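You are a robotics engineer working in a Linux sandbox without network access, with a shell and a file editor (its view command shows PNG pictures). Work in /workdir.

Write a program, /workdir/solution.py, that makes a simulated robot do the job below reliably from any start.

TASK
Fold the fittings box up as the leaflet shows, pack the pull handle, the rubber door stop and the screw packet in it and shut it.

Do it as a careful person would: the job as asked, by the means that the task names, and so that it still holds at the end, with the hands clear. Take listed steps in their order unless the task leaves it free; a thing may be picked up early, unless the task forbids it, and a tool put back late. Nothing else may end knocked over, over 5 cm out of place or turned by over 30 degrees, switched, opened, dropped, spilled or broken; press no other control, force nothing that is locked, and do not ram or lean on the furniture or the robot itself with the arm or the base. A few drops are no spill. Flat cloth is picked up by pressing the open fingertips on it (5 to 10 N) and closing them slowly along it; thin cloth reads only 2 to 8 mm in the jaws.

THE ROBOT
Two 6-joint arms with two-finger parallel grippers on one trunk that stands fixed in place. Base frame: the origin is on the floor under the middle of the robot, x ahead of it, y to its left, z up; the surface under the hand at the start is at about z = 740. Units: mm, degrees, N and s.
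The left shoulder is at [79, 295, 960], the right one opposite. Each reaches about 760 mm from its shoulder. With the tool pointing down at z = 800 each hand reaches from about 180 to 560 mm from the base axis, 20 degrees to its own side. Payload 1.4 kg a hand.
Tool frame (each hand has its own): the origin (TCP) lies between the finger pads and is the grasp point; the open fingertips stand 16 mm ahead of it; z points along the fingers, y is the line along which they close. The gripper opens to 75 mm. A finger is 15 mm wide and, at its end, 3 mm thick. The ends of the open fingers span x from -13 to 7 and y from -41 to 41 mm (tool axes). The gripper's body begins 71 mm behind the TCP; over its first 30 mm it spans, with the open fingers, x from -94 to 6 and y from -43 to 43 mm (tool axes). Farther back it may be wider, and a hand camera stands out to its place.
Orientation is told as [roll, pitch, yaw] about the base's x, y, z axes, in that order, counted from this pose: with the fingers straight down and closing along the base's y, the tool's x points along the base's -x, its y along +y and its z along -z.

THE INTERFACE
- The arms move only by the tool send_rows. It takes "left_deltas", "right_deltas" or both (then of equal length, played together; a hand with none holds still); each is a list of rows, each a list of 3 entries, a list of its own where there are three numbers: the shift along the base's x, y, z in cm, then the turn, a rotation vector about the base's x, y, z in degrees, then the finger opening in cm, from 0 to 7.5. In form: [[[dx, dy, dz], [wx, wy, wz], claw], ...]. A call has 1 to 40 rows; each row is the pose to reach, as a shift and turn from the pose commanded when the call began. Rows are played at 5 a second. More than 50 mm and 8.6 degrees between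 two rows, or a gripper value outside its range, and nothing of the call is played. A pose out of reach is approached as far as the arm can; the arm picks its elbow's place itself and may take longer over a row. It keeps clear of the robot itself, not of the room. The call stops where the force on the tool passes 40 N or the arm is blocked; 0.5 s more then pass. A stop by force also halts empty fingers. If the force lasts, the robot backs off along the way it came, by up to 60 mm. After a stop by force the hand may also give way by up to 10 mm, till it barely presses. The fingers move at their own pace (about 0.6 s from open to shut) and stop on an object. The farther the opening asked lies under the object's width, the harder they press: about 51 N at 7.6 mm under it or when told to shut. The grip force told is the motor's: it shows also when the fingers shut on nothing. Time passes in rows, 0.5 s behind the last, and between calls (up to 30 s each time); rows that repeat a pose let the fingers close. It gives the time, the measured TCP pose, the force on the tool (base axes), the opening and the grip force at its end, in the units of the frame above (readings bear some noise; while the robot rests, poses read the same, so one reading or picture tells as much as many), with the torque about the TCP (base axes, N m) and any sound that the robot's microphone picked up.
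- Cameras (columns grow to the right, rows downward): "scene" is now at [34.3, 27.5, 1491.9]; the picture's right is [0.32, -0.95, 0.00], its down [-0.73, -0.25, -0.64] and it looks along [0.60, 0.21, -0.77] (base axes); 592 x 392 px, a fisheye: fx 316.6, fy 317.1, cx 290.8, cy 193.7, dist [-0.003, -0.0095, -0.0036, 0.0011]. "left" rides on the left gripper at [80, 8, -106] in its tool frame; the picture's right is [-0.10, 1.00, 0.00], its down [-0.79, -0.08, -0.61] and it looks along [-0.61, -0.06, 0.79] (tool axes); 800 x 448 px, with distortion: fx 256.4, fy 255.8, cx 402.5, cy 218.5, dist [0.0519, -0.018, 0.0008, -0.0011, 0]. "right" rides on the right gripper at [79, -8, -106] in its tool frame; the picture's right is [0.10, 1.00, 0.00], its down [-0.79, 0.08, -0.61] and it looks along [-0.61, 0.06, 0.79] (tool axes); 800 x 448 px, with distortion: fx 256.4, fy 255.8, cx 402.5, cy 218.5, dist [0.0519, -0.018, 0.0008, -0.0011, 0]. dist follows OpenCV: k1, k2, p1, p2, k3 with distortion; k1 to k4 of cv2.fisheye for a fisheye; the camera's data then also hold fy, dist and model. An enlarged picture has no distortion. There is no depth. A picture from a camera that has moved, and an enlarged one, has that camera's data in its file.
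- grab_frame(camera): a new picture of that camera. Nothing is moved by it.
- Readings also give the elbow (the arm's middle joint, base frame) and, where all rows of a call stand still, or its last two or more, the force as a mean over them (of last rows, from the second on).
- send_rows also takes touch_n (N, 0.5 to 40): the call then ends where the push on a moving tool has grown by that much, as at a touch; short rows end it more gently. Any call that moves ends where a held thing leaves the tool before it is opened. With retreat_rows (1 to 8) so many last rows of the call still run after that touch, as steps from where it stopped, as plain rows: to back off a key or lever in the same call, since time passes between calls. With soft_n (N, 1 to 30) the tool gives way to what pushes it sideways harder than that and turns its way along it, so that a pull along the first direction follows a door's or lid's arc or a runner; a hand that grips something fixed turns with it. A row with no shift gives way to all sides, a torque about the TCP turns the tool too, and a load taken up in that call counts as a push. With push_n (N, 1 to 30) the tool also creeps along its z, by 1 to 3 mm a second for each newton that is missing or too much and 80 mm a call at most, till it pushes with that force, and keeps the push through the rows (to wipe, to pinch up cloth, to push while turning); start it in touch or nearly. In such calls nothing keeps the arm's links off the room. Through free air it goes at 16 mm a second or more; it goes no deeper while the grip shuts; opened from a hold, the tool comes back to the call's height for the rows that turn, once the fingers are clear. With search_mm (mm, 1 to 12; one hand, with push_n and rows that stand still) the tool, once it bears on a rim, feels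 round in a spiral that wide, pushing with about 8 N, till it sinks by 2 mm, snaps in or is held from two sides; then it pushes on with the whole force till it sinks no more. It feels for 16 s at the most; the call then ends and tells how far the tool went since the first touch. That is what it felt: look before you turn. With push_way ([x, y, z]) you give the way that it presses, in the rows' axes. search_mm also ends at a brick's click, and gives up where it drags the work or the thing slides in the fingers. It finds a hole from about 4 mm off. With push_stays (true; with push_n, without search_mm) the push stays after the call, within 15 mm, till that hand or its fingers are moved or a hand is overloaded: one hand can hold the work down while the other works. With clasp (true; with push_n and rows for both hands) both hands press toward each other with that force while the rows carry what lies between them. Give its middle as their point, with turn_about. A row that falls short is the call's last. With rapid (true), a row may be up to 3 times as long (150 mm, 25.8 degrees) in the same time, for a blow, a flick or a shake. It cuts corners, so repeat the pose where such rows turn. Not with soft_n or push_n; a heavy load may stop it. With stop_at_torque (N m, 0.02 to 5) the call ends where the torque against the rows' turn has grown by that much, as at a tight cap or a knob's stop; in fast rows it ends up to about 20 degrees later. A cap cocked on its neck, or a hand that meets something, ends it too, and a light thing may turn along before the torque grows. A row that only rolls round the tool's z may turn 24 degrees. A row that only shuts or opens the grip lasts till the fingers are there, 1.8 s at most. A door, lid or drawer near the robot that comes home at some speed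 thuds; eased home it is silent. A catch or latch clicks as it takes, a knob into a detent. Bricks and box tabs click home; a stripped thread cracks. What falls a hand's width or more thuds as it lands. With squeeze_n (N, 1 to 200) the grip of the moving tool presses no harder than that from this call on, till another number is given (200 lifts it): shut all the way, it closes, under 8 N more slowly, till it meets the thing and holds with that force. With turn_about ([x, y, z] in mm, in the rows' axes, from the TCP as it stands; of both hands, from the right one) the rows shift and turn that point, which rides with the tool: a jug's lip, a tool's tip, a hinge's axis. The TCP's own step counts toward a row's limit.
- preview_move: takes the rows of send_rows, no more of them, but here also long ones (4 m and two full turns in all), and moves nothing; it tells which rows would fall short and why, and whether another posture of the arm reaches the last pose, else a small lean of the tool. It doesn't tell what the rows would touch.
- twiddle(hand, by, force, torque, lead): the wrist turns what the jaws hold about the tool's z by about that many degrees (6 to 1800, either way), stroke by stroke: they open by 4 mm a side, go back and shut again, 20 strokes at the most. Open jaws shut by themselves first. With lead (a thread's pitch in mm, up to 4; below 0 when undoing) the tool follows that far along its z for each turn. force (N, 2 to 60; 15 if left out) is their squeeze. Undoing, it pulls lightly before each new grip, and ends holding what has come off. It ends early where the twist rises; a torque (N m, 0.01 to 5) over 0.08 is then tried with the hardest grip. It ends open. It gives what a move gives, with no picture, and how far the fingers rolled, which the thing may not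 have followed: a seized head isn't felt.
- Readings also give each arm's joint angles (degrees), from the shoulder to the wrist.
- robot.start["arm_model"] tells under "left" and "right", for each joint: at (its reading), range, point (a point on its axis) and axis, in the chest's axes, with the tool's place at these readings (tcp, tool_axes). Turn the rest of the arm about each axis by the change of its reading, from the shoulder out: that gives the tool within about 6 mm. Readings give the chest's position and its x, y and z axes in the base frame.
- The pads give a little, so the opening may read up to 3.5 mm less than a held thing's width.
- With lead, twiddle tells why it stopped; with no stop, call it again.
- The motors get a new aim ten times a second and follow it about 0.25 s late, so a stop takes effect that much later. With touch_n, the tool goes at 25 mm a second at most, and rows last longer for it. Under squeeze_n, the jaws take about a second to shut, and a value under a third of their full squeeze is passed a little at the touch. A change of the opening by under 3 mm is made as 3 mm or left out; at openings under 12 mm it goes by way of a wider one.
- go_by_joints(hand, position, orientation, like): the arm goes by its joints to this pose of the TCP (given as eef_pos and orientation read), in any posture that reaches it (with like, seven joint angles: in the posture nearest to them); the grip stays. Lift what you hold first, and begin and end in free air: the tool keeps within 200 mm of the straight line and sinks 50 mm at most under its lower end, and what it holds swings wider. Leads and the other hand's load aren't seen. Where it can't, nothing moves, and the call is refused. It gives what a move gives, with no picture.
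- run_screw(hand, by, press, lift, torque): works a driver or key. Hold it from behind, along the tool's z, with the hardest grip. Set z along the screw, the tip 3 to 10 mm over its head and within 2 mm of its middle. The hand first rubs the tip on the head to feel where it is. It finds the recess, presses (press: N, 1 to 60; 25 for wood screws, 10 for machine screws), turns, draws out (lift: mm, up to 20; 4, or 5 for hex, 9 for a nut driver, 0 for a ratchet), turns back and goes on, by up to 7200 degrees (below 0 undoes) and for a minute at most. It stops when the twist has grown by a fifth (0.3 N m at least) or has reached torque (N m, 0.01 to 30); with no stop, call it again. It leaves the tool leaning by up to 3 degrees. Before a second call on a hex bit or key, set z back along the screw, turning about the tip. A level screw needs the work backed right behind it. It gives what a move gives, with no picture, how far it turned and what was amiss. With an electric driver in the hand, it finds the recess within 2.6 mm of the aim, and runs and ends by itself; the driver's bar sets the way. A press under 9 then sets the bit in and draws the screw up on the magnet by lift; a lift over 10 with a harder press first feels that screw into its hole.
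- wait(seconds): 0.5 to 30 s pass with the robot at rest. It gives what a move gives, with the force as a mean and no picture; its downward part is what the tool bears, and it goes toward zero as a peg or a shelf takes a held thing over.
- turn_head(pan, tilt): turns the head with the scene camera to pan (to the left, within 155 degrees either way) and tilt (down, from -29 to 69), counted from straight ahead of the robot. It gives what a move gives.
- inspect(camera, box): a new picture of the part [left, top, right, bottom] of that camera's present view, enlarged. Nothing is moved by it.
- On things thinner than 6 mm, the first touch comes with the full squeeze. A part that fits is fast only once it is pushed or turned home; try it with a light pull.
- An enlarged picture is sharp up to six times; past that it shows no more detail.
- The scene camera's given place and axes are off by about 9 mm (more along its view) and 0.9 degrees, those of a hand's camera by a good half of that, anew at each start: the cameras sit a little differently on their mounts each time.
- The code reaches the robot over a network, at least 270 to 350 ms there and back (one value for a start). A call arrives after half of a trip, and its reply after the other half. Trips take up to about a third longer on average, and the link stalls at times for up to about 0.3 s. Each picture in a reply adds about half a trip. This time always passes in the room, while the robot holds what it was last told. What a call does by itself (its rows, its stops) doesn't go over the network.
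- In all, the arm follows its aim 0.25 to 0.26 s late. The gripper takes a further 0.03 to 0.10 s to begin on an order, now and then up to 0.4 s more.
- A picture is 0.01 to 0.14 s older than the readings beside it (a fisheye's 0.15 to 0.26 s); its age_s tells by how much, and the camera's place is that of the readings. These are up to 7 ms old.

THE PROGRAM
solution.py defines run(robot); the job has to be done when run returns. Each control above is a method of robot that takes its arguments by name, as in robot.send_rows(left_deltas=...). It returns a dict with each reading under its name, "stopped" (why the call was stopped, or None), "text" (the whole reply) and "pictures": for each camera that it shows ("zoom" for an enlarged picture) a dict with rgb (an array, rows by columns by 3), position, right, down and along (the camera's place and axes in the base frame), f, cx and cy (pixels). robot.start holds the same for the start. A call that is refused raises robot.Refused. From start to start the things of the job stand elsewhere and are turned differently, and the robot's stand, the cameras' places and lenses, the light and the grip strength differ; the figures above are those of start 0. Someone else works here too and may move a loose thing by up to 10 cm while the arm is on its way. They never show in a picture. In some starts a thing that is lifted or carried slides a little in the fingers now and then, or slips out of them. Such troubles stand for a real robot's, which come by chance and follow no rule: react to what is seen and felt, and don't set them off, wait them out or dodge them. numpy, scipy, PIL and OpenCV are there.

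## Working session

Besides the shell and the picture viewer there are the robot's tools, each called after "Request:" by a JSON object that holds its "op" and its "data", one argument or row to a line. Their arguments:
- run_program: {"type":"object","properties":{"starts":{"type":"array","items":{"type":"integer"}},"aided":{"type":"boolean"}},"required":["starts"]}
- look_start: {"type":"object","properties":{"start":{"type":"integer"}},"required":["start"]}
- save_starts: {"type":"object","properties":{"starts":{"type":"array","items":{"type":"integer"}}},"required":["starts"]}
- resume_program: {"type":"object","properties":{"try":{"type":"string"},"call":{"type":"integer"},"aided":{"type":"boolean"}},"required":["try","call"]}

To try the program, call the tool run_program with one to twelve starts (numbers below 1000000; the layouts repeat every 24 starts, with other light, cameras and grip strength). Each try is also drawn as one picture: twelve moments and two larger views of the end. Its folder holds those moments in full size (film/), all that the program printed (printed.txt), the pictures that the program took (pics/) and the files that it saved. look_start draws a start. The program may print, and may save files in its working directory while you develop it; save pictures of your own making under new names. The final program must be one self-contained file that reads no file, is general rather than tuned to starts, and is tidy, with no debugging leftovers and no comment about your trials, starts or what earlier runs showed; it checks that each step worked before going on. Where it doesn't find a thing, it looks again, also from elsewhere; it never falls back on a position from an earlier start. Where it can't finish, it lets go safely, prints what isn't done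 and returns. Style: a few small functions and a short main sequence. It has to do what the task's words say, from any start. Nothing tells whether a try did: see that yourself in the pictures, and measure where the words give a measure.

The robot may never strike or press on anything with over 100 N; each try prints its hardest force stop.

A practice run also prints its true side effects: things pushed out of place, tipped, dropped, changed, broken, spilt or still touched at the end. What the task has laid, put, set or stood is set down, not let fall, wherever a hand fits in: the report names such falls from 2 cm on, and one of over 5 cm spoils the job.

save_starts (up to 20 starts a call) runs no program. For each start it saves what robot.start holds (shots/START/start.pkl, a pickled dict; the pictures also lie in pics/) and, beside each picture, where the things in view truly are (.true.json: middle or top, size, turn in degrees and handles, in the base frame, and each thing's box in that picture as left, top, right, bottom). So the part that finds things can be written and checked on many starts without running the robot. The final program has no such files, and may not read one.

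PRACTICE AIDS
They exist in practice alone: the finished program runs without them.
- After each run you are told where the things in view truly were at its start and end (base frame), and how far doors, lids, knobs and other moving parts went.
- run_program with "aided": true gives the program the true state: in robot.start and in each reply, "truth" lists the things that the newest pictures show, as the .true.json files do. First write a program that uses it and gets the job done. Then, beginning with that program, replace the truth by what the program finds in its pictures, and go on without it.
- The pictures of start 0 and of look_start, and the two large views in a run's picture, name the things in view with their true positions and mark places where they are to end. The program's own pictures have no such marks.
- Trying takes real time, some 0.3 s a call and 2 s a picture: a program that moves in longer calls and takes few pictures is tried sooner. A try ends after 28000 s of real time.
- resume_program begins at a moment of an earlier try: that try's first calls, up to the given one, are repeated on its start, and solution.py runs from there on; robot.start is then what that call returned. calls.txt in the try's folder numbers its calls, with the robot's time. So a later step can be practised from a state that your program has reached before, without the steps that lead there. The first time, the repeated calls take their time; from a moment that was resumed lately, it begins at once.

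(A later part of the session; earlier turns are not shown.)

```bash
cd /workdir/src; cat a_model.py b_sight.py
```

```text
import re
from collections import namedtuple

import cv2
import numpy as np
from scipy.ndimage import map_coordinates
from scipy.spatial.transform import Rotation

TABLE = 740.0
X, Y, Z = np.eye(3)
Thing = namedtuple("Thing", "top grips place")
THINGS = {"pull handle": Thing((112, 16, 21), {0: 16}, (0, 36)),
          "rubber door stop": Thing((36, 36, 11), {0: 38, 45: 38, 90: 38, 135: 38}, (-42, -20)),
          "screw packet": Thing((60, 40, 20), {0: 40, 90: 60}, (28, -20))}


class Failed(Exception):
    """A step could not be done."""


def turn(vector):
    """Rotation matrix of a rotation vector in degrees."""
    return cv2.Rodrigues(np.radians(np.asarray(vector, float)))[0]


def turn_of(matrix):
    return Rotation.from_matrix(matrix).as_rotvec(degrees=True)


def unit(vectors):
    return vectors / (np.linalg.norm(vectors, axis=-1, keepdims=True) + 1e-9)


# ---------------------------------------------------------------- the arms

SIDE = {"left": 1, "right": -1}
DOWN = np.diag([-1.0, 1.0, -1.0])
TIP = np.array([3.0, 0.0, 16.0])
LINKS = np.array([[21, 0, 0], [0, 0, 264], [-60, 0, 245], [0.9, 0, 73.6], [0, 0, 0], [44, 0, 166.6]])
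AXES = np.array([Z, Y, Y, Y, X, Z])
MASS = np.array([0, 1.47, 0.98, 0.47, 0.2, 0.8])
STIFFNESS = np.array([80, 80, 80, 10, 10, 10.0])
FRICTION = np.array([0.45, 0.48, 0.45, 1.17, 1.1, 1.0])


def shoulder(hand):
    return np.array([60, 300 * SIDE[hand], 960.0])


def chain(hand, q):
    """The joints' places (the TCP last), their axes, and the tool's axes."""
    frame, points, axes = np.eye(3), [shoulder(hand)], []
    for angle, axis, link in zip(q, AXES, LINKS):
        frame = frame @ turn(axis * angle)
        axes.append(frame @ axis)
        points.append(points[-1] + frame @ link)
    return np.array(points), np.array(axes), frame


def tool_pose(hand, q):
    points, _, frame = chain(hand, q)
    return points[-1], frame


def joint_angles(hand, tcp, frame):
    wrist = tcp - frame @ LINKS[5] - shoulder(hand)
    swing = np.degrees(np.arctan2(wrist[1], wrist[0]))
    back = turn(-swing * Z)
    pitch, yaw, roll = Rotation.from_matrix(back @ frame).as_euler("YXZ", degrees=True)
    pitch %= 360
    x, _, z = back @ wrist - LINKS[0] - turn(pitch * Y) @ LINKS[3]
    upper, fore, span = LINKS[1, 2], np.linalg.norm(LINKS[2]), np.hypot(x, z)
    bend = np.arccos(np.clip((span**2 - upper**2 - fore**2) / (2 * upper * fore), -1, 1))
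    lift = np.degrees(np.arctan2(x, z) - np.arctan2(fore * np.sin(bend), upper + fore * np.cos(bend)))
    elbow = np.degrees(bend + np.arctan2(-LINKS[2, 0], LINKS[2, 2]))
    return np.array([swing, lift, elbow, pitch - lift - elbow, yaw, roll])


def levers(hand, q, point):
    """Metres that a point on the tool goes per radian of each joint."""
    points, axes, _ = chain(hand, q)
    return np.cross(axes, point - points[:-1]) / 1000


def weight_torques(hand, q):
    points, axes, _ = chain(hand, q)
    middles = (points[:-1] + points[1:]) / 2
    moments = [MASS[i:] @ (middles[i:] - points[i]) for i in range(6)]
    return (np.cross(moments, -0.00981 * Z) * axes).sum(1)


def read_joints(reply, hand):
    frame = Rotation.from_euler("xyz", reply[hand + "_orientation"], degrees=True).as_matrix() @ DOWN
    return joint_angles(hand, np.array(reply[hand + "_eef_pos"]), frame)


# ---------------------------------------------------------------- the blank
# Box axes: u across the blank, away from the robot; v along it, toward the lid; z up from the table.

CARD = 3.0


def whole(*half):
    return list(half) + [(-u, v) for u, v in half[::-1]]


# name: (parent, a point on its crease, the way from the crease into the panel, outline)
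PANELS = {
    "base": (None, None, None, whole((101.5, -76.5), (101.5, 76.5))),
    "front": ("base", (0, -76.5), -Y, whole((103, -125.7), (103, -76.5))),
    "top": ("front", (0, -125.7), -Y, whole((99, -132.6), (99, -125.7))),
    "inner": ("top", (0, -132.6), -Y,
              whole((38, -178), (39, -181), (71, -181), (72, -178), (96.5, -178), (99, -132.6))),
    "back": ("base", (0, 76.5), Y, whole((103, 76.5), (103, 125.6))),
    "lid": ("back", (0, 125.6), Y, whole((97.5, 125.6), (97.5, 268.5))),
    "flap": ("lid", (0, 268.5), Y, whole((92, 268.5), (81, 310))),
}
for _name, _s in (("far", 1), ("near", -1)):
    for _part, _parent, (_u, _v), _way, _outline in (
        (" side", "base", (101.5, 0), _s * X, [(101.5, -73.3), (150.5, -73.3), (150.5, 73.3), (101.5, 73.3)]),
        (" front ear", _name + " side", (126, -73.3), -Y,
         [(104, -73.3), (104, -131), (138, -131), (147.5, -113), (147.5, -73.3)]),
        (" back ear", _name + " side", (126, 73.3), Y,
         [(104, 73.3), (149, 73.3), (149, 111), (139, 131), (104, 131)]),
        (" wing", "lid", (96.9, 212), _s * X,
         [(96.9, 133), (105, 134), (117, 143), (129, 159), (138, 178), (138, 247.5), (96.9, 262.5)]),
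    ):
        PANELS[_name + _part] = (_parent, (_s * _u, _v), _way, [(_s * u, v) for u, v in _outline[::_s]])
CREASES = list(PANELS)[1:]


def fold(angles):
    """For each panel, the turn and shift that take it from the flat blank to the folded box."""
    placed = {"base": (np.eye(3), np.zeros(3))}
    for name in CREASES:
        parent, crease, way, _ = PANELS[name]
        frame, shift = placed[parent]
        pivot = np.array([*crease, CARD / 2])
        bent = frame @ turn(np.cross(way, Z) * angles.get(name, 0))
        placed[name] = (bent, shift + (frame - bent) @ pivot)
    return placed


def on_panels(placed, flat, numbers):
    frames, shifts = (np.array(a)[numbers] for a in zip(*placed.values()))
    return np.einsum("nij,nj->ni", frames, flat) + shifts


def hangs_on(name, names):
    return name is not None and (name in names or hangs_on(PANELS[name][0], names))


def rim_points(spacing=6):
    """Points along the panels' outlines: the panel's number, the point, the way out, and if it is off the crease."""
    rim = []
    for number, (_, _, way, outline) in enumerate(PANELS.values()):
        corners = np.c_[outline, np.full(len(outline), CARD / 2)]
        for a, b in zip(corners, np.roll(corners, -1, 0)):
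            count, out = int(np.linalg.norm(b - a) / spacing), unit(np.cross(b - a, Z))
            rim += [(number, a + (b - a) * (k + 0.5) / count, out, way is None or out @ way > -0.99) for k in range(count)]
    return [np.array(column) for column in zip(*rim)]


RIM_PANEL, RIM_POINT, RIM_OUT, RIM_FREE = rim_points()


def within(outline, points):
    a = np.array(outline, float)[:, None] - points[:, :2]
    b = np.roll(a, -1, 0)
    crossed = (a[..., 1] > 0) != (b[..., 1] > 0)
    ahead = (a[..., 0] * b[..., 1] > a[..., 1] * b[..., 0]) == (b[..., 1] > 0)
    return (crossed & ahead).sum(0) % 2 == 1


def panel_seen(placed, eye, points, before=-np.inf):
    """The number of the panel that the eye sees toward each point, at least so far before it, or -1."""
    nearest, seen = 1 - before / np.linalg.norm(points - eye, axis=1), np.full(len(points), -1)
    for number, (name, (frame, shift)) in enumerate(placed.items()):
        start, rays = (eye - shift) @ frame, (points - eye) @ frame
        depth = (CARD / 2 - start[2]) / (rays[:, 2] + 1e-9)
        hit = (depth > 0) & (depth < nearest) & within(PANELS[name][3], start + rays * depth[:, None])
        nearest[hit], seen[hit] = depth[hit], number
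    return seen


# ---------------------------------------------------------------- seeing

def project(camera, points):
    """Pixels of points given in the base frame."""
    ray = (np.atleast_2d(points) - camera["position"]) @ np.array([camera[k] for k in ("right", "down", "along")]).T
    x, y = (ray[:, :2] / np.maximum(ray[:, 2:], 0.3 * np.linalg.norm(ray, axis=1, keepdims=True))).T
    r2, k = x * x + y * y + 1e-12, camera.get("dist")
    if camera.get("model") == "fisheye":
        t = np.arctan(np.sqrt(r2))
        scale = t * np.polyval([*k[::-1], 1], t * t) / np.sqrt(r2)
        x, y = x * scale, y * scale
    elif k is not None:
        r2 = np.minimum(r2, 3.5)
        scale = 1 + k[0] * r2 + k[1] * r2**2 + k[4] * r2**3
        x, y = (x * scale + 2 * k[2] * x * y + k[3] * (r2 + 2 * x * x),
                y * scale + 2 * k[3] * x * y + k[2] * (r2 + 2 * y * y))
    return np.c_[camera["cx"] + camera["f"] * x, camera["cy"] + camera.get("fy", camera["f"]) * y]


def sample(image, pixels):
    return map_coordinates(image, [pixels[..., 1], pixels[..., 0]], order=1, mode="nearest")


def brownness(rgb):
    smooth = cv2.GaussianBlur(rgb.astype(np.float32), (0, 0), 0.7)
    return smooth[..., 0] - smooth[..., 2]


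def in_picture(shot, pixels):
    return (pixels > 4).all(1) & (pixels < np.array(shot["rgb"].shape[1::-1]) - 5).all(1)


def table_tint(rgb):
    """How much redder than blue the grey table looks."""
    return np.nanpercentile(rgb[..., 0] - rgb[..., 2], 25)


def likeness(name, rgb):
    """High where the colour is that of the thing: bright grey, black or yellow."""
    red, green, blue = np.log(np.moveaxis(rgb, -1, 0) + 10)
    return {"pull handle": 2 * blue - 0.5 * red,
            "rubber door stop": -np.maximum(red, blue),
            "screw packet": 1.5 * green - blue}[name]


def standing_out(like, length, width):
    """By how much a rectangle round each cell exceeds the strips along its sides, over how much these differ."""
    def mean(rows, columns, *shifts):
        known = cv2.blur(np.isfinite(like).astype(np.float32), (columns | 1, rows | 1), borderType=cv2.BORDER_CONSTANT)
        values = cv2.blur(np.nan_to_num(like), (columns | 1, rows | 1)) / np.where(known > 0.8, known, np.nan)
        return [np.roll(values, shift, (0, 1)) for shift in shifts]

    def round_it(away):
        return (mean(length // 2, 5, *[(j * (length // 4), k * (width // 2 + away)) for j in (-1, 1) for k in (-1, 1)])
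                + mean(5, width, *[(k * (length // 2 + away), 0) for k in (-1, 1)]))

    inside, strips = mean(length // 3, width - 2, *[(k * (length // 3), 0) for k in (-1, 0, 1)]), round_it(3)
    contrast = (np.mean(inside, 0) + np.min(inside, 0) - np.mean(strips, 0) - np.max(strips, 0)) / 2
    return np.nan_to_num(contrast / (1 + 8 * np.nanstd(round_it(12), 0)), nan=-1)


def dark_tip(brown, near):
    """The upper end of a finger that stands against card near this pixel, or NaN."""
    x, y = (near - 32).astype(int)
    patch = cv2.resize(brown[y:y + 64, x:x + 64], None, fx=5, fy=5, interpolation=cv2.INTER_CUBIC)
    card = np.percentile(patch, 75)
    labels = cv2.connectedComponents((patch < 0.55 * card).astype(np.uint8))[1]
    rows, columns = np.nonzero(labels == 1 + np.bincount(labels[-1], minlength=2)[1:].argmax())
    if card < 30 or not len(rows) or rows.min() < 5 or np.ptp(columns[rows < rows.min() + 30]) > 90:
        return np.full(2, np.nan)
    return np.array([columns[rows < rows.min() + 8].mean(), rows.min()]) / 5 - 0.4 + [x, y]


class Belief:
    """A Kalman filter over the box's place and folds and the errors of the arms and cameras."""

    def __init__(self, place, mirror):
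        doubts = {"place": [15, 15, 3], "folds": [0.01] * len(CREASES),
                  "scene mount": [7, 7, 12, 0.8, 0.8, 0.8], "scene shake": [0.3] * 3 + [0.03] * 3}
        for hand in SIDE:
            doubts.update({hand + " mount": [4, 4, 8, 0.4, 0.4, 0.4], hand + " shake": [1.2] * 3 + [0.2] * 3,
                           hand + " offset": [1, 1.5, 1, 2, 2, 2], hand + " sag": [0.1] * 6,
                           hand + " play": [0.15] * 6})
        ends = np.cumsum([len(d) for d in doubts.values()])
        self.part = {name: np.arange(end - len(d), end) for (name, d), end in zip(doubts.items(), ends)}
        self.prior = np.concatenate(list(doubts.values()))
        self.x, self.spread, self.mirror = np.zeros(ends[-1]), np.diag(self.prior**2), mirror
        self.x[self.part["place"]] = place

    def get(self, name):
        return self.x[self.part[name]]

    def frame(self):
        """The box's origin and axes in the base frame; left-handed when the lid lies to the right."""
        x, y, yaw = self.get("place")
        return np.array([x, y, TABLE]), turn(yaw * Z) * [1, self.mirror, 1]

    def angles(self):
        return dict(zip(CREASES, self.get("folds")))

    def reset(self, index, value, doubt):
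        self.x[index] = value
        self.spread[index, :] = self.spread[:, index] = 0
        self.spread[index, index] = np.square(doubt)

    def joint_error(self, hand, q, ways):
        load = weight_torques(hand, q)
        slack = np.where(abs(load) > 0.1, np.sign(load), -ways)
        return self.get(hand + " offset") + self.get(hand + " sag") * load + self.get(hand + " play") * slack

    def camera(self, shot):
        """The shot with its camera where it truly was."""
        name, position, frame = shot["name"], shot["position"], np.eye(3)
        mount, shake = self.get(name + " mount"), self.get(name + " shake")
        position = position + mount[:3] @ shot["axes"]
        if name in SIDE:
            q, ways = shot["joints"][name]
            told, told_frame = tool_pose(name, q)
            tcp, true_frame = tool_pose(name, q + self.joint_error(name, q, ways))
            frame = turn(shake[3:]) @ true_frame @ told_frame.T
            position = tcp + shake[:3] + frame @ (position - told)
            shot = {**shot, "tcp": tcp + shake[:3], "tool": frame @ told_frame}
        frame = frame @ turn(mount[3:] @ shot["axes"])
        return {**shot, "position": position, **{k: frame @ shot[k] for k in ("right", "down", "along")}}

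    def rim(self, flat, panels=RIM_PANEL):
        """Points of the flat blank, folded, in box axes."""
        return on_panels(fold(self.angles()), flat, panels)

    def to_base(self, points):
        origin, axes = self.frame()
        return origin + np.asarray(points) @ axes.T

    def to_box(self, points):
        origin, axes = self.frame()
        return (points - origin) @ axes

    def pixels(self, shot, points):
        return project(self.camera(shot), self.to_base(points))

    def hidden(self, shot, points):
        """Which points lie behind an arm."""
        balls = []
        for hand, (q, ways) in shot["joints"].items():
            joints, _, frame = chain(hand, q + self.joint_error(hand, q, ways))
            parts = [(-t * 0.3, s * (shot["gaps"][hand] / 2 + t * 0.1), 14 - t, 7 + t * 0.35)
                     for t in range(0, 81, 10) for s in (1, -1)]
            if hand != shot["name"]:
                parts += [(-44, 0, -100, 65), (40, 0, -120, 30), (85, 0, -110, 40)]
                balls += [(a + (b - a) * t, 55) for a, b in zip(joints[:4], joints[1:5]) for t in np.linspace(0, 1, 6)]
            balls += [(joints[-1] + frame @ part[:3], part[3]) for part in parts]
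        eye = self.camera(shot)["position"]
        middles, radii = (np.array(a) for a in zip(*balls))
        rays, middles = self.to_base(points) - eye, middles - eye
        along = unit(rays) @ middles.T
        nearest = np.clip(along, 0, np.linalg.norm(rays, axis=1, keepdims=True))
        return (nearest * (nearest - 2 * along) + (middles**2).sum(1) < radii**2).any(1)

    def plan(self, shot, middle, half, step, height):
        """The picture laid on a level plane (NaN where unseen; rows run along x), and each cell's place."""
        offsets = np.arange(-half, half + step / 2, step)
        places = np.dstack(np.broadcast_arrays(middle[0] + offsets[:, None], middle[1] + offsets, TABLE + height))
        points = self.to_box(places.reshape(-1, 3))
        pixels = self.pixels(shot, points)
        rgb = np.stack([sample(shot["rgb"][..., k].astype(np.float32), pixels) for k in range(3)], -1)
        rgb[~in_picture(shot, pixels) | self.hidden(shot, points)] = np.nan
        return rgb.reshape(places.shape), places

    def search_box(self, shot, yaws):
        """How well and at which place the box's outline, as it is folded, best fits the brown of a picture."""
        step, eye, placed = 4, self.camera(shot)["position"], fold(self.angles())
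        rgb, places = self.plan(shot, (420, 0), 560, step, 0)
        brown = np.nan_to_num(np.clip((rgb[..., 0] - rgb[..., 2] - table_tint(rgb)) / 30 - 1, -1, 1))
        matches = []
        for yaw in yaws:
            shape = np.zeros((181, 181), np.float32)
            for name, (frame, shift) in placed.items():
                corners = (np.insert(PANELS[name][3], 2, 0, 1) @ frame.T + shift) * [1, self.mirror, 1] @ turn(yaw * Z).T
                corners += (self.frame()[0] + corners - eye) * corners[:, 2:] / (eye[2] - TABLE - corners[:, 2:])
                cv2.fillPoly(shape, [np.int32(corners[:, 1::-1] / step + 90.5)], 1)
            kernel = 1.05 * shape - cv2.GaussianBlur(shape, (0, 0), 5)
            score = cv2.filter2D(brown, -1, kernel / abs(kernel).sum(), borderType=cv2.BORDER_CONSTANT)
            matches.append((score.max(), [*places.reshape(-1, 3)[score.argmax(), :2], yaw]))
        return max(matches)

    def search_thing(self, shot, name, middle, half):
        """How well, where and at which heading a thing's top stands out most from what surrounds it."""
        (length, width, height), step = THINGS[name].top, 1 if half < 150 else 2
        rgb, places = self.plan(shot, middle, half, step, height)
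        like, centre, matches = likeness(name, rgb), (half / step,) * 2, []
        for yaw in range(0, 180, 3 * step):
            turning = cv2.getRotationMatrix2D(centre, -yaw, 1)
            score = standing_out(cv2.warpAffine(like, turning, like.shape, borderValue=np.nan), length // step, width // step)
            column, row = cv2.invertAffineTransform(turning) @ [*cv2.minMaxLoc(score)[3], 1]
            matches.append((score.max(), *(places[0, 0, :2] + step * np.array([row, column])), yaw))
        return max(matches)

    def evidence(self, shot, angles, names):
        """How far the picture shows edges where these panels would have theirs."""
        placed, eye = fold({**self.angles(), **angles}), self.to_box(self.camera(shot)["position"])
        use = np.isin(RIM_PANEL, [number for number, name in enumerate(PANELS) if hangs_on(name, names)]) & RIM_FREE
        points, ahead = (on_panels(placed, RIM_POINT[use] + step, RIM_PANEL[use]) for step in (0, np.cross(RIM_OUT[use], Z)))
        spot = self.pixels(shot, points)
        along = self.pixels(shot, ahead) - spot
        seen = in_picture(shot, spot) & ~self.hidden(shot, points) & (panel_seen(placed, eye, points, 8) < 0)
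        across = spot[:, None] + np.arange(-2, 2.1, 1)[:, None] * unit(along[:, None, ::-1] * [1, -1])
        contrast = np.hypot(np.ptp(sample(shot["light"], across), axis=1) / 0.16, np.ptp(sample(shot["brown"], across), axis=1) / 20)
        return (np.minimum(contrast, 1.5) - 0.7) @ (seen * np.linalg.norm(along, axis=1))

    def edges(self, shot, reach):
        """Finds the box's outline within reach pixels; gives a function for the misfit."""
        placed, eye = fold(self.angles()), self.to_box(self.camera(shot)["position"])
        middle, along, outer, upper = (self.pixels(shot, self.rim(RIM_POINT + step))
                                       for step in (0, np.cross(RIM_OUT, Z), RIM_OUT, Z))
        normal = unit((along - middle)[:, ::-1] * [1, -1])
        normal *= np.sign(((outer - middle) * normal).sum(1, keepdims=True))
        flat = RIM_POINT + np.sign(((upper - middle) * normal).sum(1, keepdims=True)) * Z * CARD / 2
        spot = self.pixels(shot, self.rim(flat))
        use = in_picture(shot, spot)
        use &= (panel_seen(placed, eye, self.rim(flat + 5 * RIM_OUT)) < 0) & ~self.hidden(shot, self.rim(flat))
        use &= panel_seen(placed, eye, self.rim(flat + 0.5 * RIM_OUT)) < 0
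        steps = np.arange(-reach - 1, reach + 1.01, 0.25)
        profile = sample(shot["brown"], spot[:, None] + steps[:, None] * normal[:, None])
        drop = profile[:, :-8] - profile[:, 8:]
        use &= drop.max(1) > 14
        found = (spot + normal * steps[4:-4][drop.argmax(1)][:, None])[use]
        shot["found"] = found
        return lambda: ((self.pixels(shot, self.rim(flat[use], RIM_PANEL[use])) - found) * normal[use]).sum(1)

    def fingertips(self, shot):
        """Where the open fingertips should show in their own hand's picture."""
        camera, half = self.camera(shot), shot["gaps"][shot["name"]] / 2 + 1
        return project(camera, camera["tcp"] + [[7, -half, 13], [7, half, 13]] @ camera["tool"].T)

    def learn_mount(self, shots):
        """Places a hand's camera by the fingertips that it sees against the card."""
        found = [[dark_tip(shot["brown"], near) for near in self.fingertips(shot)] for shot in shots]
        found = [tips for tips in found if np.isfinite(tips).all()]
        if len(found) > 1:
            start, firmness = self.x.copy(), np.linalg.inv(self.spread)
            for _ in range(3):
                misfit = self.slopes(shots[0], lambda: 2 * (self.fingertips(shots[0]) - np.median(found, 0)).ravel())
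                self.solve(start, firmness, [misfit], 1000)

    def update(self, shots, reaches):
        """Fits the belief to pictures taken at one moment; gives the misfits in pixels."""
        for shot in shots:
            index = self.part[shot["name"] + " shake"]
            self.reset(index, 0, self.prior[index])
        start, firmness = self.x.copy(), np.linalg.inv(self.spread)
        for reach in reaches:
            left = self.solve(start, firmness, [self.slopes(s, self.edges(s, reach)) for s in shots], reach / 5)
        return left

    def solve(self, start, firmness, terms, scale):
        misfit, slopes = (np.concatenate(a) for a in zip(*terms))
        step = np.zeros(len(start))
        for easing in (4, 2, 1, 1, 1):
            weighted = slopes.T / (1 + ((misfit + slopes @ step) / (scale * easing))**2)
            self.spread = np.linalg.inv(firmness + weighted @ slopes)
            step = self.spread @ (firmness @ (start - self.x) - weighted @ misfit)
        self.x += step
        return misfit + slopes @ step

    def slopes(self, shot, misfit):
        here = misfit()
        slopes = np.zeros((len(here), len(self.x)))
        for name, index in self.part.items():
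            for i in index if name.split()[0] in ("place", "folds", shot["name"]) and len(here) else ():
                self.x[i] += 0.01
                slopes[:, i] = (misfit() - here) / 0.01
                self.x[i] -= 0.01
        return here, slopes
```

```bash
cd /workdir/src; cat c_rig.py d_fold.py
```

```text
# ---------------------------------------------------------------- moving

AT, HEAD, LEAN, GAP, PAD, FORCE = slice(0, 3), 3, slice(4, 6), 6, 7, slice(8, 11)


def key(at=None, head=None, lean=None, gap=None, pad=None, force=(0, 0, 0)):
    """A waypoint in box axes; what is left out stays as it is.

    at: the place of the fingertips' middle, or of the point that lies pad mm from it along the tool's y;
    head: the heading of the hand's camera side; lean: degrees that the fingers point toward u and v;
    force: what the fingertip is to press with."""
    values = np.full(11, np.nan)
    for index, value in ((AT, at), (HEAD, head), (LEAN, lean), (GAP, gap), (PAD, pad), (FORCE, force)):
        if value is not None:
            values[index] = value
    return values


def attitude(head, lean):
    return turn([lean[1], -lean[0], 0]) @ turn((head - 180) * Z) @ DOWN


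def head_and_lean(frame):
    lean = unit(frame[:2, 2]) * np.degrees(np.arccos(np.clip(-frame[2, 2], -1, 1)))
    side = turn([-lean[1], lean[0], 0]) @ frame[:, 0]
    return np.degrees(np.arctan2(side[1], side[0])) % 360, lean


def pace(ways, speed):
    """Rows along waypoints (waypoint, hand, value) that start, round corners and end gently."""
    legs = (np.diff(ways, axis=0) * [1, 1, 1, 3.5, 5, 5, 0.3, 1, 2, 2, 2])
    marks = np.r_[0, np.cumsum(np.linalg.norm(legs, axis=2).max(1) + 0.01)]
    bends = np.linalg.norm(np.diff(unit(legs.reshape(len(legs), -1)), axis=0), axis=1)
    allowed = np.r_[4, 6 / (bends + 0.01), 1]
    gone = [0]
    while gone[-1] < marks[-1] or len(gone) % 10 != 1:
        limit = np.sqrt(allowed**2 + np.where(marks > gone[-1], 14, 28) * abs(marks - gone[-1])).min()
        gone.append(gone[-1] + min(speed, limit) / 10)
    rows = np.apply_along_axis(lambda values: np.interp(gone[10::10], marks, values), 0, ways)
    rows[..., GAP] = ways[np.minimum(np.searchsorted(marks, gone[10::10]), len(ways) - 1), :, GAP]
    return rows


class Rig:
    """The robot, moved in box axes with its friction, softness and reading errors made up for."""

    def __init__(self, robot):
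        self.robot, self.reply, self.belief = robot, robot.start, None
        self.command = {hand: read_joints(self.reply, hand) for hand in SIDE}
        self.aim = dict(self.command)
        self.ways = {hand: np.zeros(6) for hand in SIDE}
        self.last = {hand: key(gap=self.reply[hand + "_finger_gap"], pad=0) for hand in SIDE}

    def as_key(self, hand, q, gap, pad):
        origin, axes = self.belief.frame()
        tcp, frame = tool_pose(hand, q + self.belief.joint_error(hand, q, self.ways[hand]))
        frame = axes.T @ frame * [1, self.belief.mirror, 1]
        at = (tcp - origin) @ axes + frame @ (TIP + pad * Y)
        return key(at, *head_and_lean(frame), gap, pad, self.last[hand][FORCE])

    def gap(self, hand):
        return self.reply[hand + "_finger_gap"]

    def where(self, hand, pad=None):
        """Where the fingertip has got to."""
        pad = self.last[hand][PAD] if pad is None else pad
        return self.as_key(hand, read_joints(self.reply, hand), self.gap(hand), pad)[AT]

    def motor_aim(self, hand, row):
        """The motor angles of a row, and how much more they need to press with its force."""
        origin, axes = self.belief.frame()
        frame, point = axes @ attitude(row[HEAD], row[LEAN]), origin + axes @ row[AT]
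        q = joint_angles(hand, point - frame @ (TIP + row[PAD] * Y), frame * [1, self.belief.mirror, 1])
        lever = levers(hand, q, point)
        press = lever @ axes @ row[FORCE] / STIFFNESS
        press /= max(1, np.linalg.norm(press @ lever) / 0.128)
        return q - self.belief.joint_error(hand, q, self.ways[hand]), np.degrees(press)

    def move(self, ways, speed=40, hold=0, **options):
        """Takes each hand of ways through its waypoints, all in step."""
        count, tracks = max(map(len, ways.values())), []
        for hand, keys in ways.items():
            pad = self.last[hand][PAD] if np.isnan(keys[0][PAD]) else keys[0][PAD]
            track = [self.as_key(hand, self.aim[hand], self.last[hand][GAP], pad)]
            for waypoint in keys + keys[-1:] * (count - len(keys)):
                track.append(np.where(np.isnan(waypoint), track[-1], waypoint))
            tracks.append(track)
            self.aim[hand] = read_joints(self.reply, hand)
        rows = []
        for row in pace(np.swapaxes(tracks, 0, 1), speed):
            rows.append({})
            for hand, values in zip(ways, row):
                q, press = self.motor_aim(hand, values)
                self.ways[hand] = np.clip(self.ways[hand] + (q - self.aim[hand]) / 0.1, -1, 1)
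                self.aim[hand], self.last[hand] = q, values
                load = weight_torques(hand, q)
                drag = (FRICTION + 0.14 * abs(load)) * self.ways[hand] - 0.033 * load
                rows[-1][hand] = np.r_[self.allowed(hand, q + press + drag), values[GAP]]
        return self.play(rows + rows[-1:] * hold, options)

    def allowed(self, hand, q):
        """The nearest angles that keep within the joints' ranges and ahead of the trunk."""
        tcp, frame = tool_pose(hand, q)
        short = max(228 - tcp[0], 172 - tcp[0] - 85 * frame[0, 0])
        if short > 0 and tcp[2] < TABLE + 90:
            lever = levers(hand, q, tcp + frame @ TIP) @ X
            q = q + np.degrees(lever / STIFFNESS * short / 1000 / (lever**2 @ (1 / STIFFNESS)))
        return np.clip(q, [-150, -90, 17, -86, -86, -116], [150, 110, 170, 86, 86, 116])

    def delta(self, hand, start, row):
        (p0, frame0), (p1, frame1) = tool_pose(hand, start), tool_pose(hand, row)
        return [list((p1 - p0) / 10), list(turn_of(frame1 @ frame0.T)), float(np.clip(row[6] / 10, 0, 7.5))]

    def play(self, rows, options):
        fine = [{hand: np.r_[self.command[hand], row[6]] for hand, row in rows[0].items()}]
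        for row in rows:
            before = fine[-1]
            steps = [self.delta(hand, before[hand], row[hand]) for hand in row]
            count = 1 + int(max(max(np.linalg.norm(s[0]) / 4.7, np.linalg.norm(s[1]) / 8.2) for s in steps))
            fine += [{hand: before[hand] + (row[hand] - before[hand]) * (k + 1) / count for hand in row}
                     for k in range(count)]
        for first in range(1, len(fine), 40):
            batch = fine[first:first + 40]
            deltas = {hand + "_deltas": [self.delta(hand, self.command[hand], row[hand]) for row in batch]
                      for hand in batch[0]}
            self.reply = self.robot.send_rows(**deltas, **options)
            self.command.update({hand: row[:6] for hand, row in batch[-1].items()})
            slipped = re.search(r"stopped in row (\d+).*held thing left", self.reply["text"])
            if slipped:
                rest = [{**{hand: np.r_[self.command[hand], self.last[hand][GAP]] for hand in SIDE}, **row}
                        for row in fine[min(first + int(slipped[1]) - 1, len(fine) - 1):]]
                self.command = {hand: read_joints(self.reply, hand) for hand in SIDE}
                return self.play(rest, {})
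            if "commanded pose is now the measured" in self.reply["text"]:
                pinning = {hand: [self.last[hand].copy()] for hand in SIDE
                           if hand not in batch[0] and self.last[hand][FORCE].any()}
                for hand in SIDE:
                    self.command[hand] = self.aim[hand] = read_joints(self.reply, hand)
                    self.last[hand][FORCE] = 0
                if pinning:
                    self.move(pinning, 12)
                return False
            if "out of reach" in self.reply["text"]:
                for hand in batch[0]:
                    self.settle(hand)
                return False
        return True

    def settle(self, hand):
        """Makes the pose that a hand has got to its commanded one."""
        self.command[hand] = self.aim[hand] = read_joints(self.reply, hand)
        self.last[hand][FORCE] = 0
        self.reply = self.robot.go_by_joints(hand=hand, position=list(self.reply[hand + "_eef_pos"]),
                                             orientation=list(self.reply[hand + "_orientation"]))

    def insist(self, hand, way, most):
        """Pushes harder along way, up to most newtons, till the fingertip gets to its last waypoint."""
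        for _ in range(4):
            goal, force = self.last[hand][AT], self.last[hand][FORCE]
            short = (goal - self.where(hand)) @ way
            if short < 3 or force @ way >= most:
                break
            self.move({hand: [key(goal, force=force + way * np.clip(short / 3, 1, 3))]}, 16)

    def shoot(self, name):
        reply = self.robot.grab_frame(camera=name)
        shot = dict(reply["pictures"][name], name=name)
        shot["axes"] = np.array([shot[k] for k in ("right", "down", "along")])
        shot["joints"] = {hand: (read_joints(self.reply, hand), self.ways[hand]) for hand in SIDE}
        shot["gaps"] = {hand: self.gap(hand) for hand in SIDE}
        shot["brown"] = brownness(shot["rgb"])
        return shot




# ---------------------------------------------------------------- folding

def on_panel(name, flat, angles):
    """Where a point of the flat blank lies at these folds, and its panel's axes."""
    frame, shift = fold(angles)[name]
    return frame @ flat + shift, frame


def hold(rig, hand, at, lean, press=22):
    """Pins the card to the table with shut fingers."""
    at = np.array([*at, CARD])
    rig.move({hand: [key(at + 80 * Z, 180, (0, lean), 0, 0), key(at + 10 * Z)]})
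    rig.move({hand: [key(at), key(force=-press * Z)]}, 12)


def withdraw(rig, hand, *further):
    """Eases off and lifts a hand clear of the box."""
    at = rig.where(hand)
    rig.move({hand: [key(at + 3 * Z), key([*at[:2], max(90, at[2] + 30)]), *further]})


def outer_pad(head, way, gap):
    return np.sign(attitude(head, (0, 0))[:, 1] @ way) * gap / 2


def rolled(head, lean, way, angle):
    """The heading and lean of a hand that has turned with a panel by this angle."""
    return head_and_lean(turn(np.cross(way, Z) * angle) @ attitude(head, lean))


def start_fold(rig, hand, edge, way, depth, head, lean, roll=47):
    """Catches a flat panel's edge with one finger, pins the card behind its crease with the other and rolls it up."""
    at, gap, press = np.array([*edge, CARD]) - (depth + 7) * way, depth + 15, -23 * Z - 4 * way
    pad = -outer_pad(head, way, gap)
    for tilt in (-2, -1, -3, -2, 0):
        rig.move({hand: [key(at + 70 * Z, *rolled(head, lean, way, tilt), gap, pad), key(at + 10 * Z)]})
        rig.move({hand: [key(at), key(force=press), key(gap=0, force=press)]}, 10, hold=3, squeeze_n=19); g0 = rig.gap(hand)
        rig.move({hand: [key(at + 4 * way, *rolled(head, lean, way, angle), pad=pad * depth / gap, force=press + (Z + 0.4 * way) * angle / 5)
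                         for angle in np.linspace(0, roll, 5)]}, 28, hold=1)
        caught = rig.gap(hand) > depth - 14
        truth(rig, hand, tag=f'{tilt} gap {g0} {rig.gap(hand)}')
        rig.move({hand: [key(at + 4 * way + 3 * Z), key(gap=gap, pad=pad), key(at + 45 * Z, head, lean)]})
        if caught:
            return
    raise Failed("a panel's edge could not be lifted")


def bend(rig, hand, name, edge, poses, force, head, lean, wedge=2):
    """Takes a panel's raised edge with the inside of the outer finger and carries it through these folds."""
    way, path = PANELS[name][2], []
    for share, angles in zip(np.linspace(0, 1, len(poses)), poses):
        at, frame = on_panel(name, [*edge, 0], angles)
        tilt = -wedge * max(0, 1 - 2.5 * share)
        pose, finger = rolled(head, lean, way, tilt), turn(np.cross(way, Z) * tilt) @ Z
        at = at - 2 * frame @ way - 10 * (finger if frame[:, 2] @ finger > 0 else frame @ way)
        path.append(key([*at[:2], max(at[2], 2)], *pose, force=frame[:, 2] * force * (0.25 + 0.75 * share)))
    at = path[0][AT] + (11 + wedge / 5) * way
    rig.move({hand: [key(at + 35 * Z, path[0][HEAD], path[0][LEAN], 70, outer_pad(head, way, 70)), key(at)]})
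    rig.move({hand: path}, 14, hold=1)
    rig.insist(hand, unit(path[-1][FORCE]), 2 * force)
    truth(rig, hand)
    back = [key(waypoint[AT] + 2 * Z) for waypoint in path[-2:len(path) * 2 // 5 - 1:-1]]
    rig.move({hand: back + [key(back[-1][AT] + 10 * way), key(back[-1][AT] + 10 * way + 55 * Z)]}, 14)


def sweep(name, first, last):
    return [{name: angle} for angle in np.linspace(first, last, 10)]


def fold_ear(rig, hand, name, head, lean):
    """Swings a standing ear in, pushing it low down so that its side wall stays upright."""
    parent, (u, v), way, _ = PANELS[name]
    path, (gap, slant) = [], (66, 7) if u > 0 else (0, 17)
    for angle in (-60, -30, 0, 25, 50, 75, 100, 125, 150):
        flat = np.array([np.sign(u) * (110 + max(angle, 0) / 10), v, -5]) + 46 * way
        at, frame = on_panel(name, flat, {parent: 90, name: angle})
        path.append(key(at, head, (slant * frame[0, 2] * (angle >= 0), lean), force=0.7 * frame[:, 2]))
    at = path[0][AT] + 3 * np.sign(u) * X
    rig.move({hand: [key(at + 75 * Z, head, path[0][LEAN], gap, outer_pad(head, u * X, gap)), key(at)]})
    rig.move({hand: path}, 16, hold=1)
    truth(rig, hand)
    rig.move({hand: [key(path[6][AT]), key(path[4][AT] + 10 * Z), key(path[3][AT] + 70 * Z)]}, 25)


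def between(names, *stages):
    steps = [np.linspace(a, b, 4)[:3] for a, b in zip(stages, stages[1:])] + [stages[-1:]]
    return [dict(zip(names, angles)) for angles in np.concatenate(steps)]


FRONT, LID = ("front", "top", "inner"), ("back", "lid")


def roll_over(rig, hand):
    """Carries the inner wall over the ears with one finger and squeezes it home against the other."""
    now = [rig.belief.angles()[name] for name in FRONT]
    path = [on_panel("inner", [-10, -166, 0], angles) for angles in between(FRONT, np.subtract(now, (15, 0, 0)), (80, *now[1:]), (88, 65, 60))]
    path = [key(at, force=2 * frame[:, 2]) for at, frame in path]
    rig.move({hand: [key(path[0][AT] + 40 * Z, 180, (0, 0), 62, 31), key(path[0][AT])]})
    rig.move({hand: path}, 14); truth(rig, hand)
    rig.move({hand: [key((-10, -76 + k * 3.5, 36 - k), gap=62 - 7 * k, pad=0, force=-2 * Z) for k in range(1, 5)]}, 14)
    rig.move({hand: [key((-10, -62, 11), force=-2 * Z), key((-10, -71, 13))]}, 14); truth(rig, hand)
    for _ in range(3):
        rig.move({hand: [key(gap=0)]}, hold=3, squeeze_n=200); truth(rig, hand)
        rig.move({hand: [key(lean=(0, -10), force=-6 * Z)]}, 12, hold=3, squeeze_n=14); text = rig.reply["text"]; truth(rig, hand)
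        rig.move({hand: [key(gap=36), key(lean=(0, 0))]}, 12)
        if "click" in text: break
    withdraw(rig, hand)


def pinch_ear(rig, hand, name, width):
    """Straddles a side wall, which doubles its ear back, and squeezes the two together."""
    u, v = np.sign(PANELS[name][1])
    away, over = np.array([u * 99, v * 128, 24]), np.array([u * 99, v * 52, 24])
    rig.move({hand: [key(away + 55 * Z, 180 - 90 * v, (0, -25 * v), 60, 0), key(away)]})
    rig.move({hand: [key(over)]}, 16); truth(rig, hand)
    rig.move({hand: [key(over - u * (width / 2 - 4) * X, gap=width)]}, hold=3, squeeze_n=200); truth(rig, hand)
    rig.move({hand: [key(over, gap=50), key(over + 28 * v * Y), key(over + 28 * v * Y + 55 * Z)]}, 25)


def lift_lid(rig, hand):
    """Takes the standing flap and draws the lid and the back wall up by it, so that a finger fits under them."""
    flap = rig.belief.angles()["flap"]
    path = [key(on_panel("flap", [-30, 292, 1.5], {"back": a, "lid": -max(0, a - 40) / 2, "flap": flap})[0],
                *rolled(180, (10, 0), Y, min(a, 20 + a / 2) + flap - 90)) for a in range(0, 65, 8)]
    rig.move({hand: [key(path[0][AT] + 50 * turn(flap * X) @ Y, path[0][HEAD], path[0][LEAN], 40, 0), path[0]]})
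    rig.move({hand: [key(gap=0)]}, hold=7, squeeze_n=20)
    rig.move({hand: path}, 30, hold=1); truth(rig, hand)
    rig.move({hand: path[:2:-1]}, 30)
    rig.move({hand: [key(gap=40)]}, hold=1)
    at = path[3][AT]
    rig.move({hand: [key(at + (0, 5, 40)), key(at + (0, 70, 30)), key((-10, 325, 40), 180, (0, -45), 0)]})


def lid_path(stages):
    """Waypoints of a fingertip on the lid's outside: (back wall's fold, lid's fold, mm from the crease, push)."""
    path = []
    for back, lid, reach, push in stages:
        at, frame = on_panel("lid", [-10, 125.6 + reach, -3], {"back": back, "lid": lid})
        path.append(key(at, 180, (0, np.interp(back + lid, (100, 180), (-52, -30))), 0, 0, push * frame[:, 2]))
    return path


def raise_back(rig, hand):
    """Reaches under the lid and pushes on it near its crease, which brings the back wall up first."""
    rig.move({hand: [key((-10, 270, 25), 180, (0, -52), 0, 0), key((-10, 170, 30))]}, 25); truth(rig, hand)
    for k in lid_path([(30, 30, 15, 0), (50, 20, 18, 1), (70, 20, 22, 2), (92, 20, 28, 3)]):
        rig.move({hand: [k]}, 18); truth(rig, hand)
```

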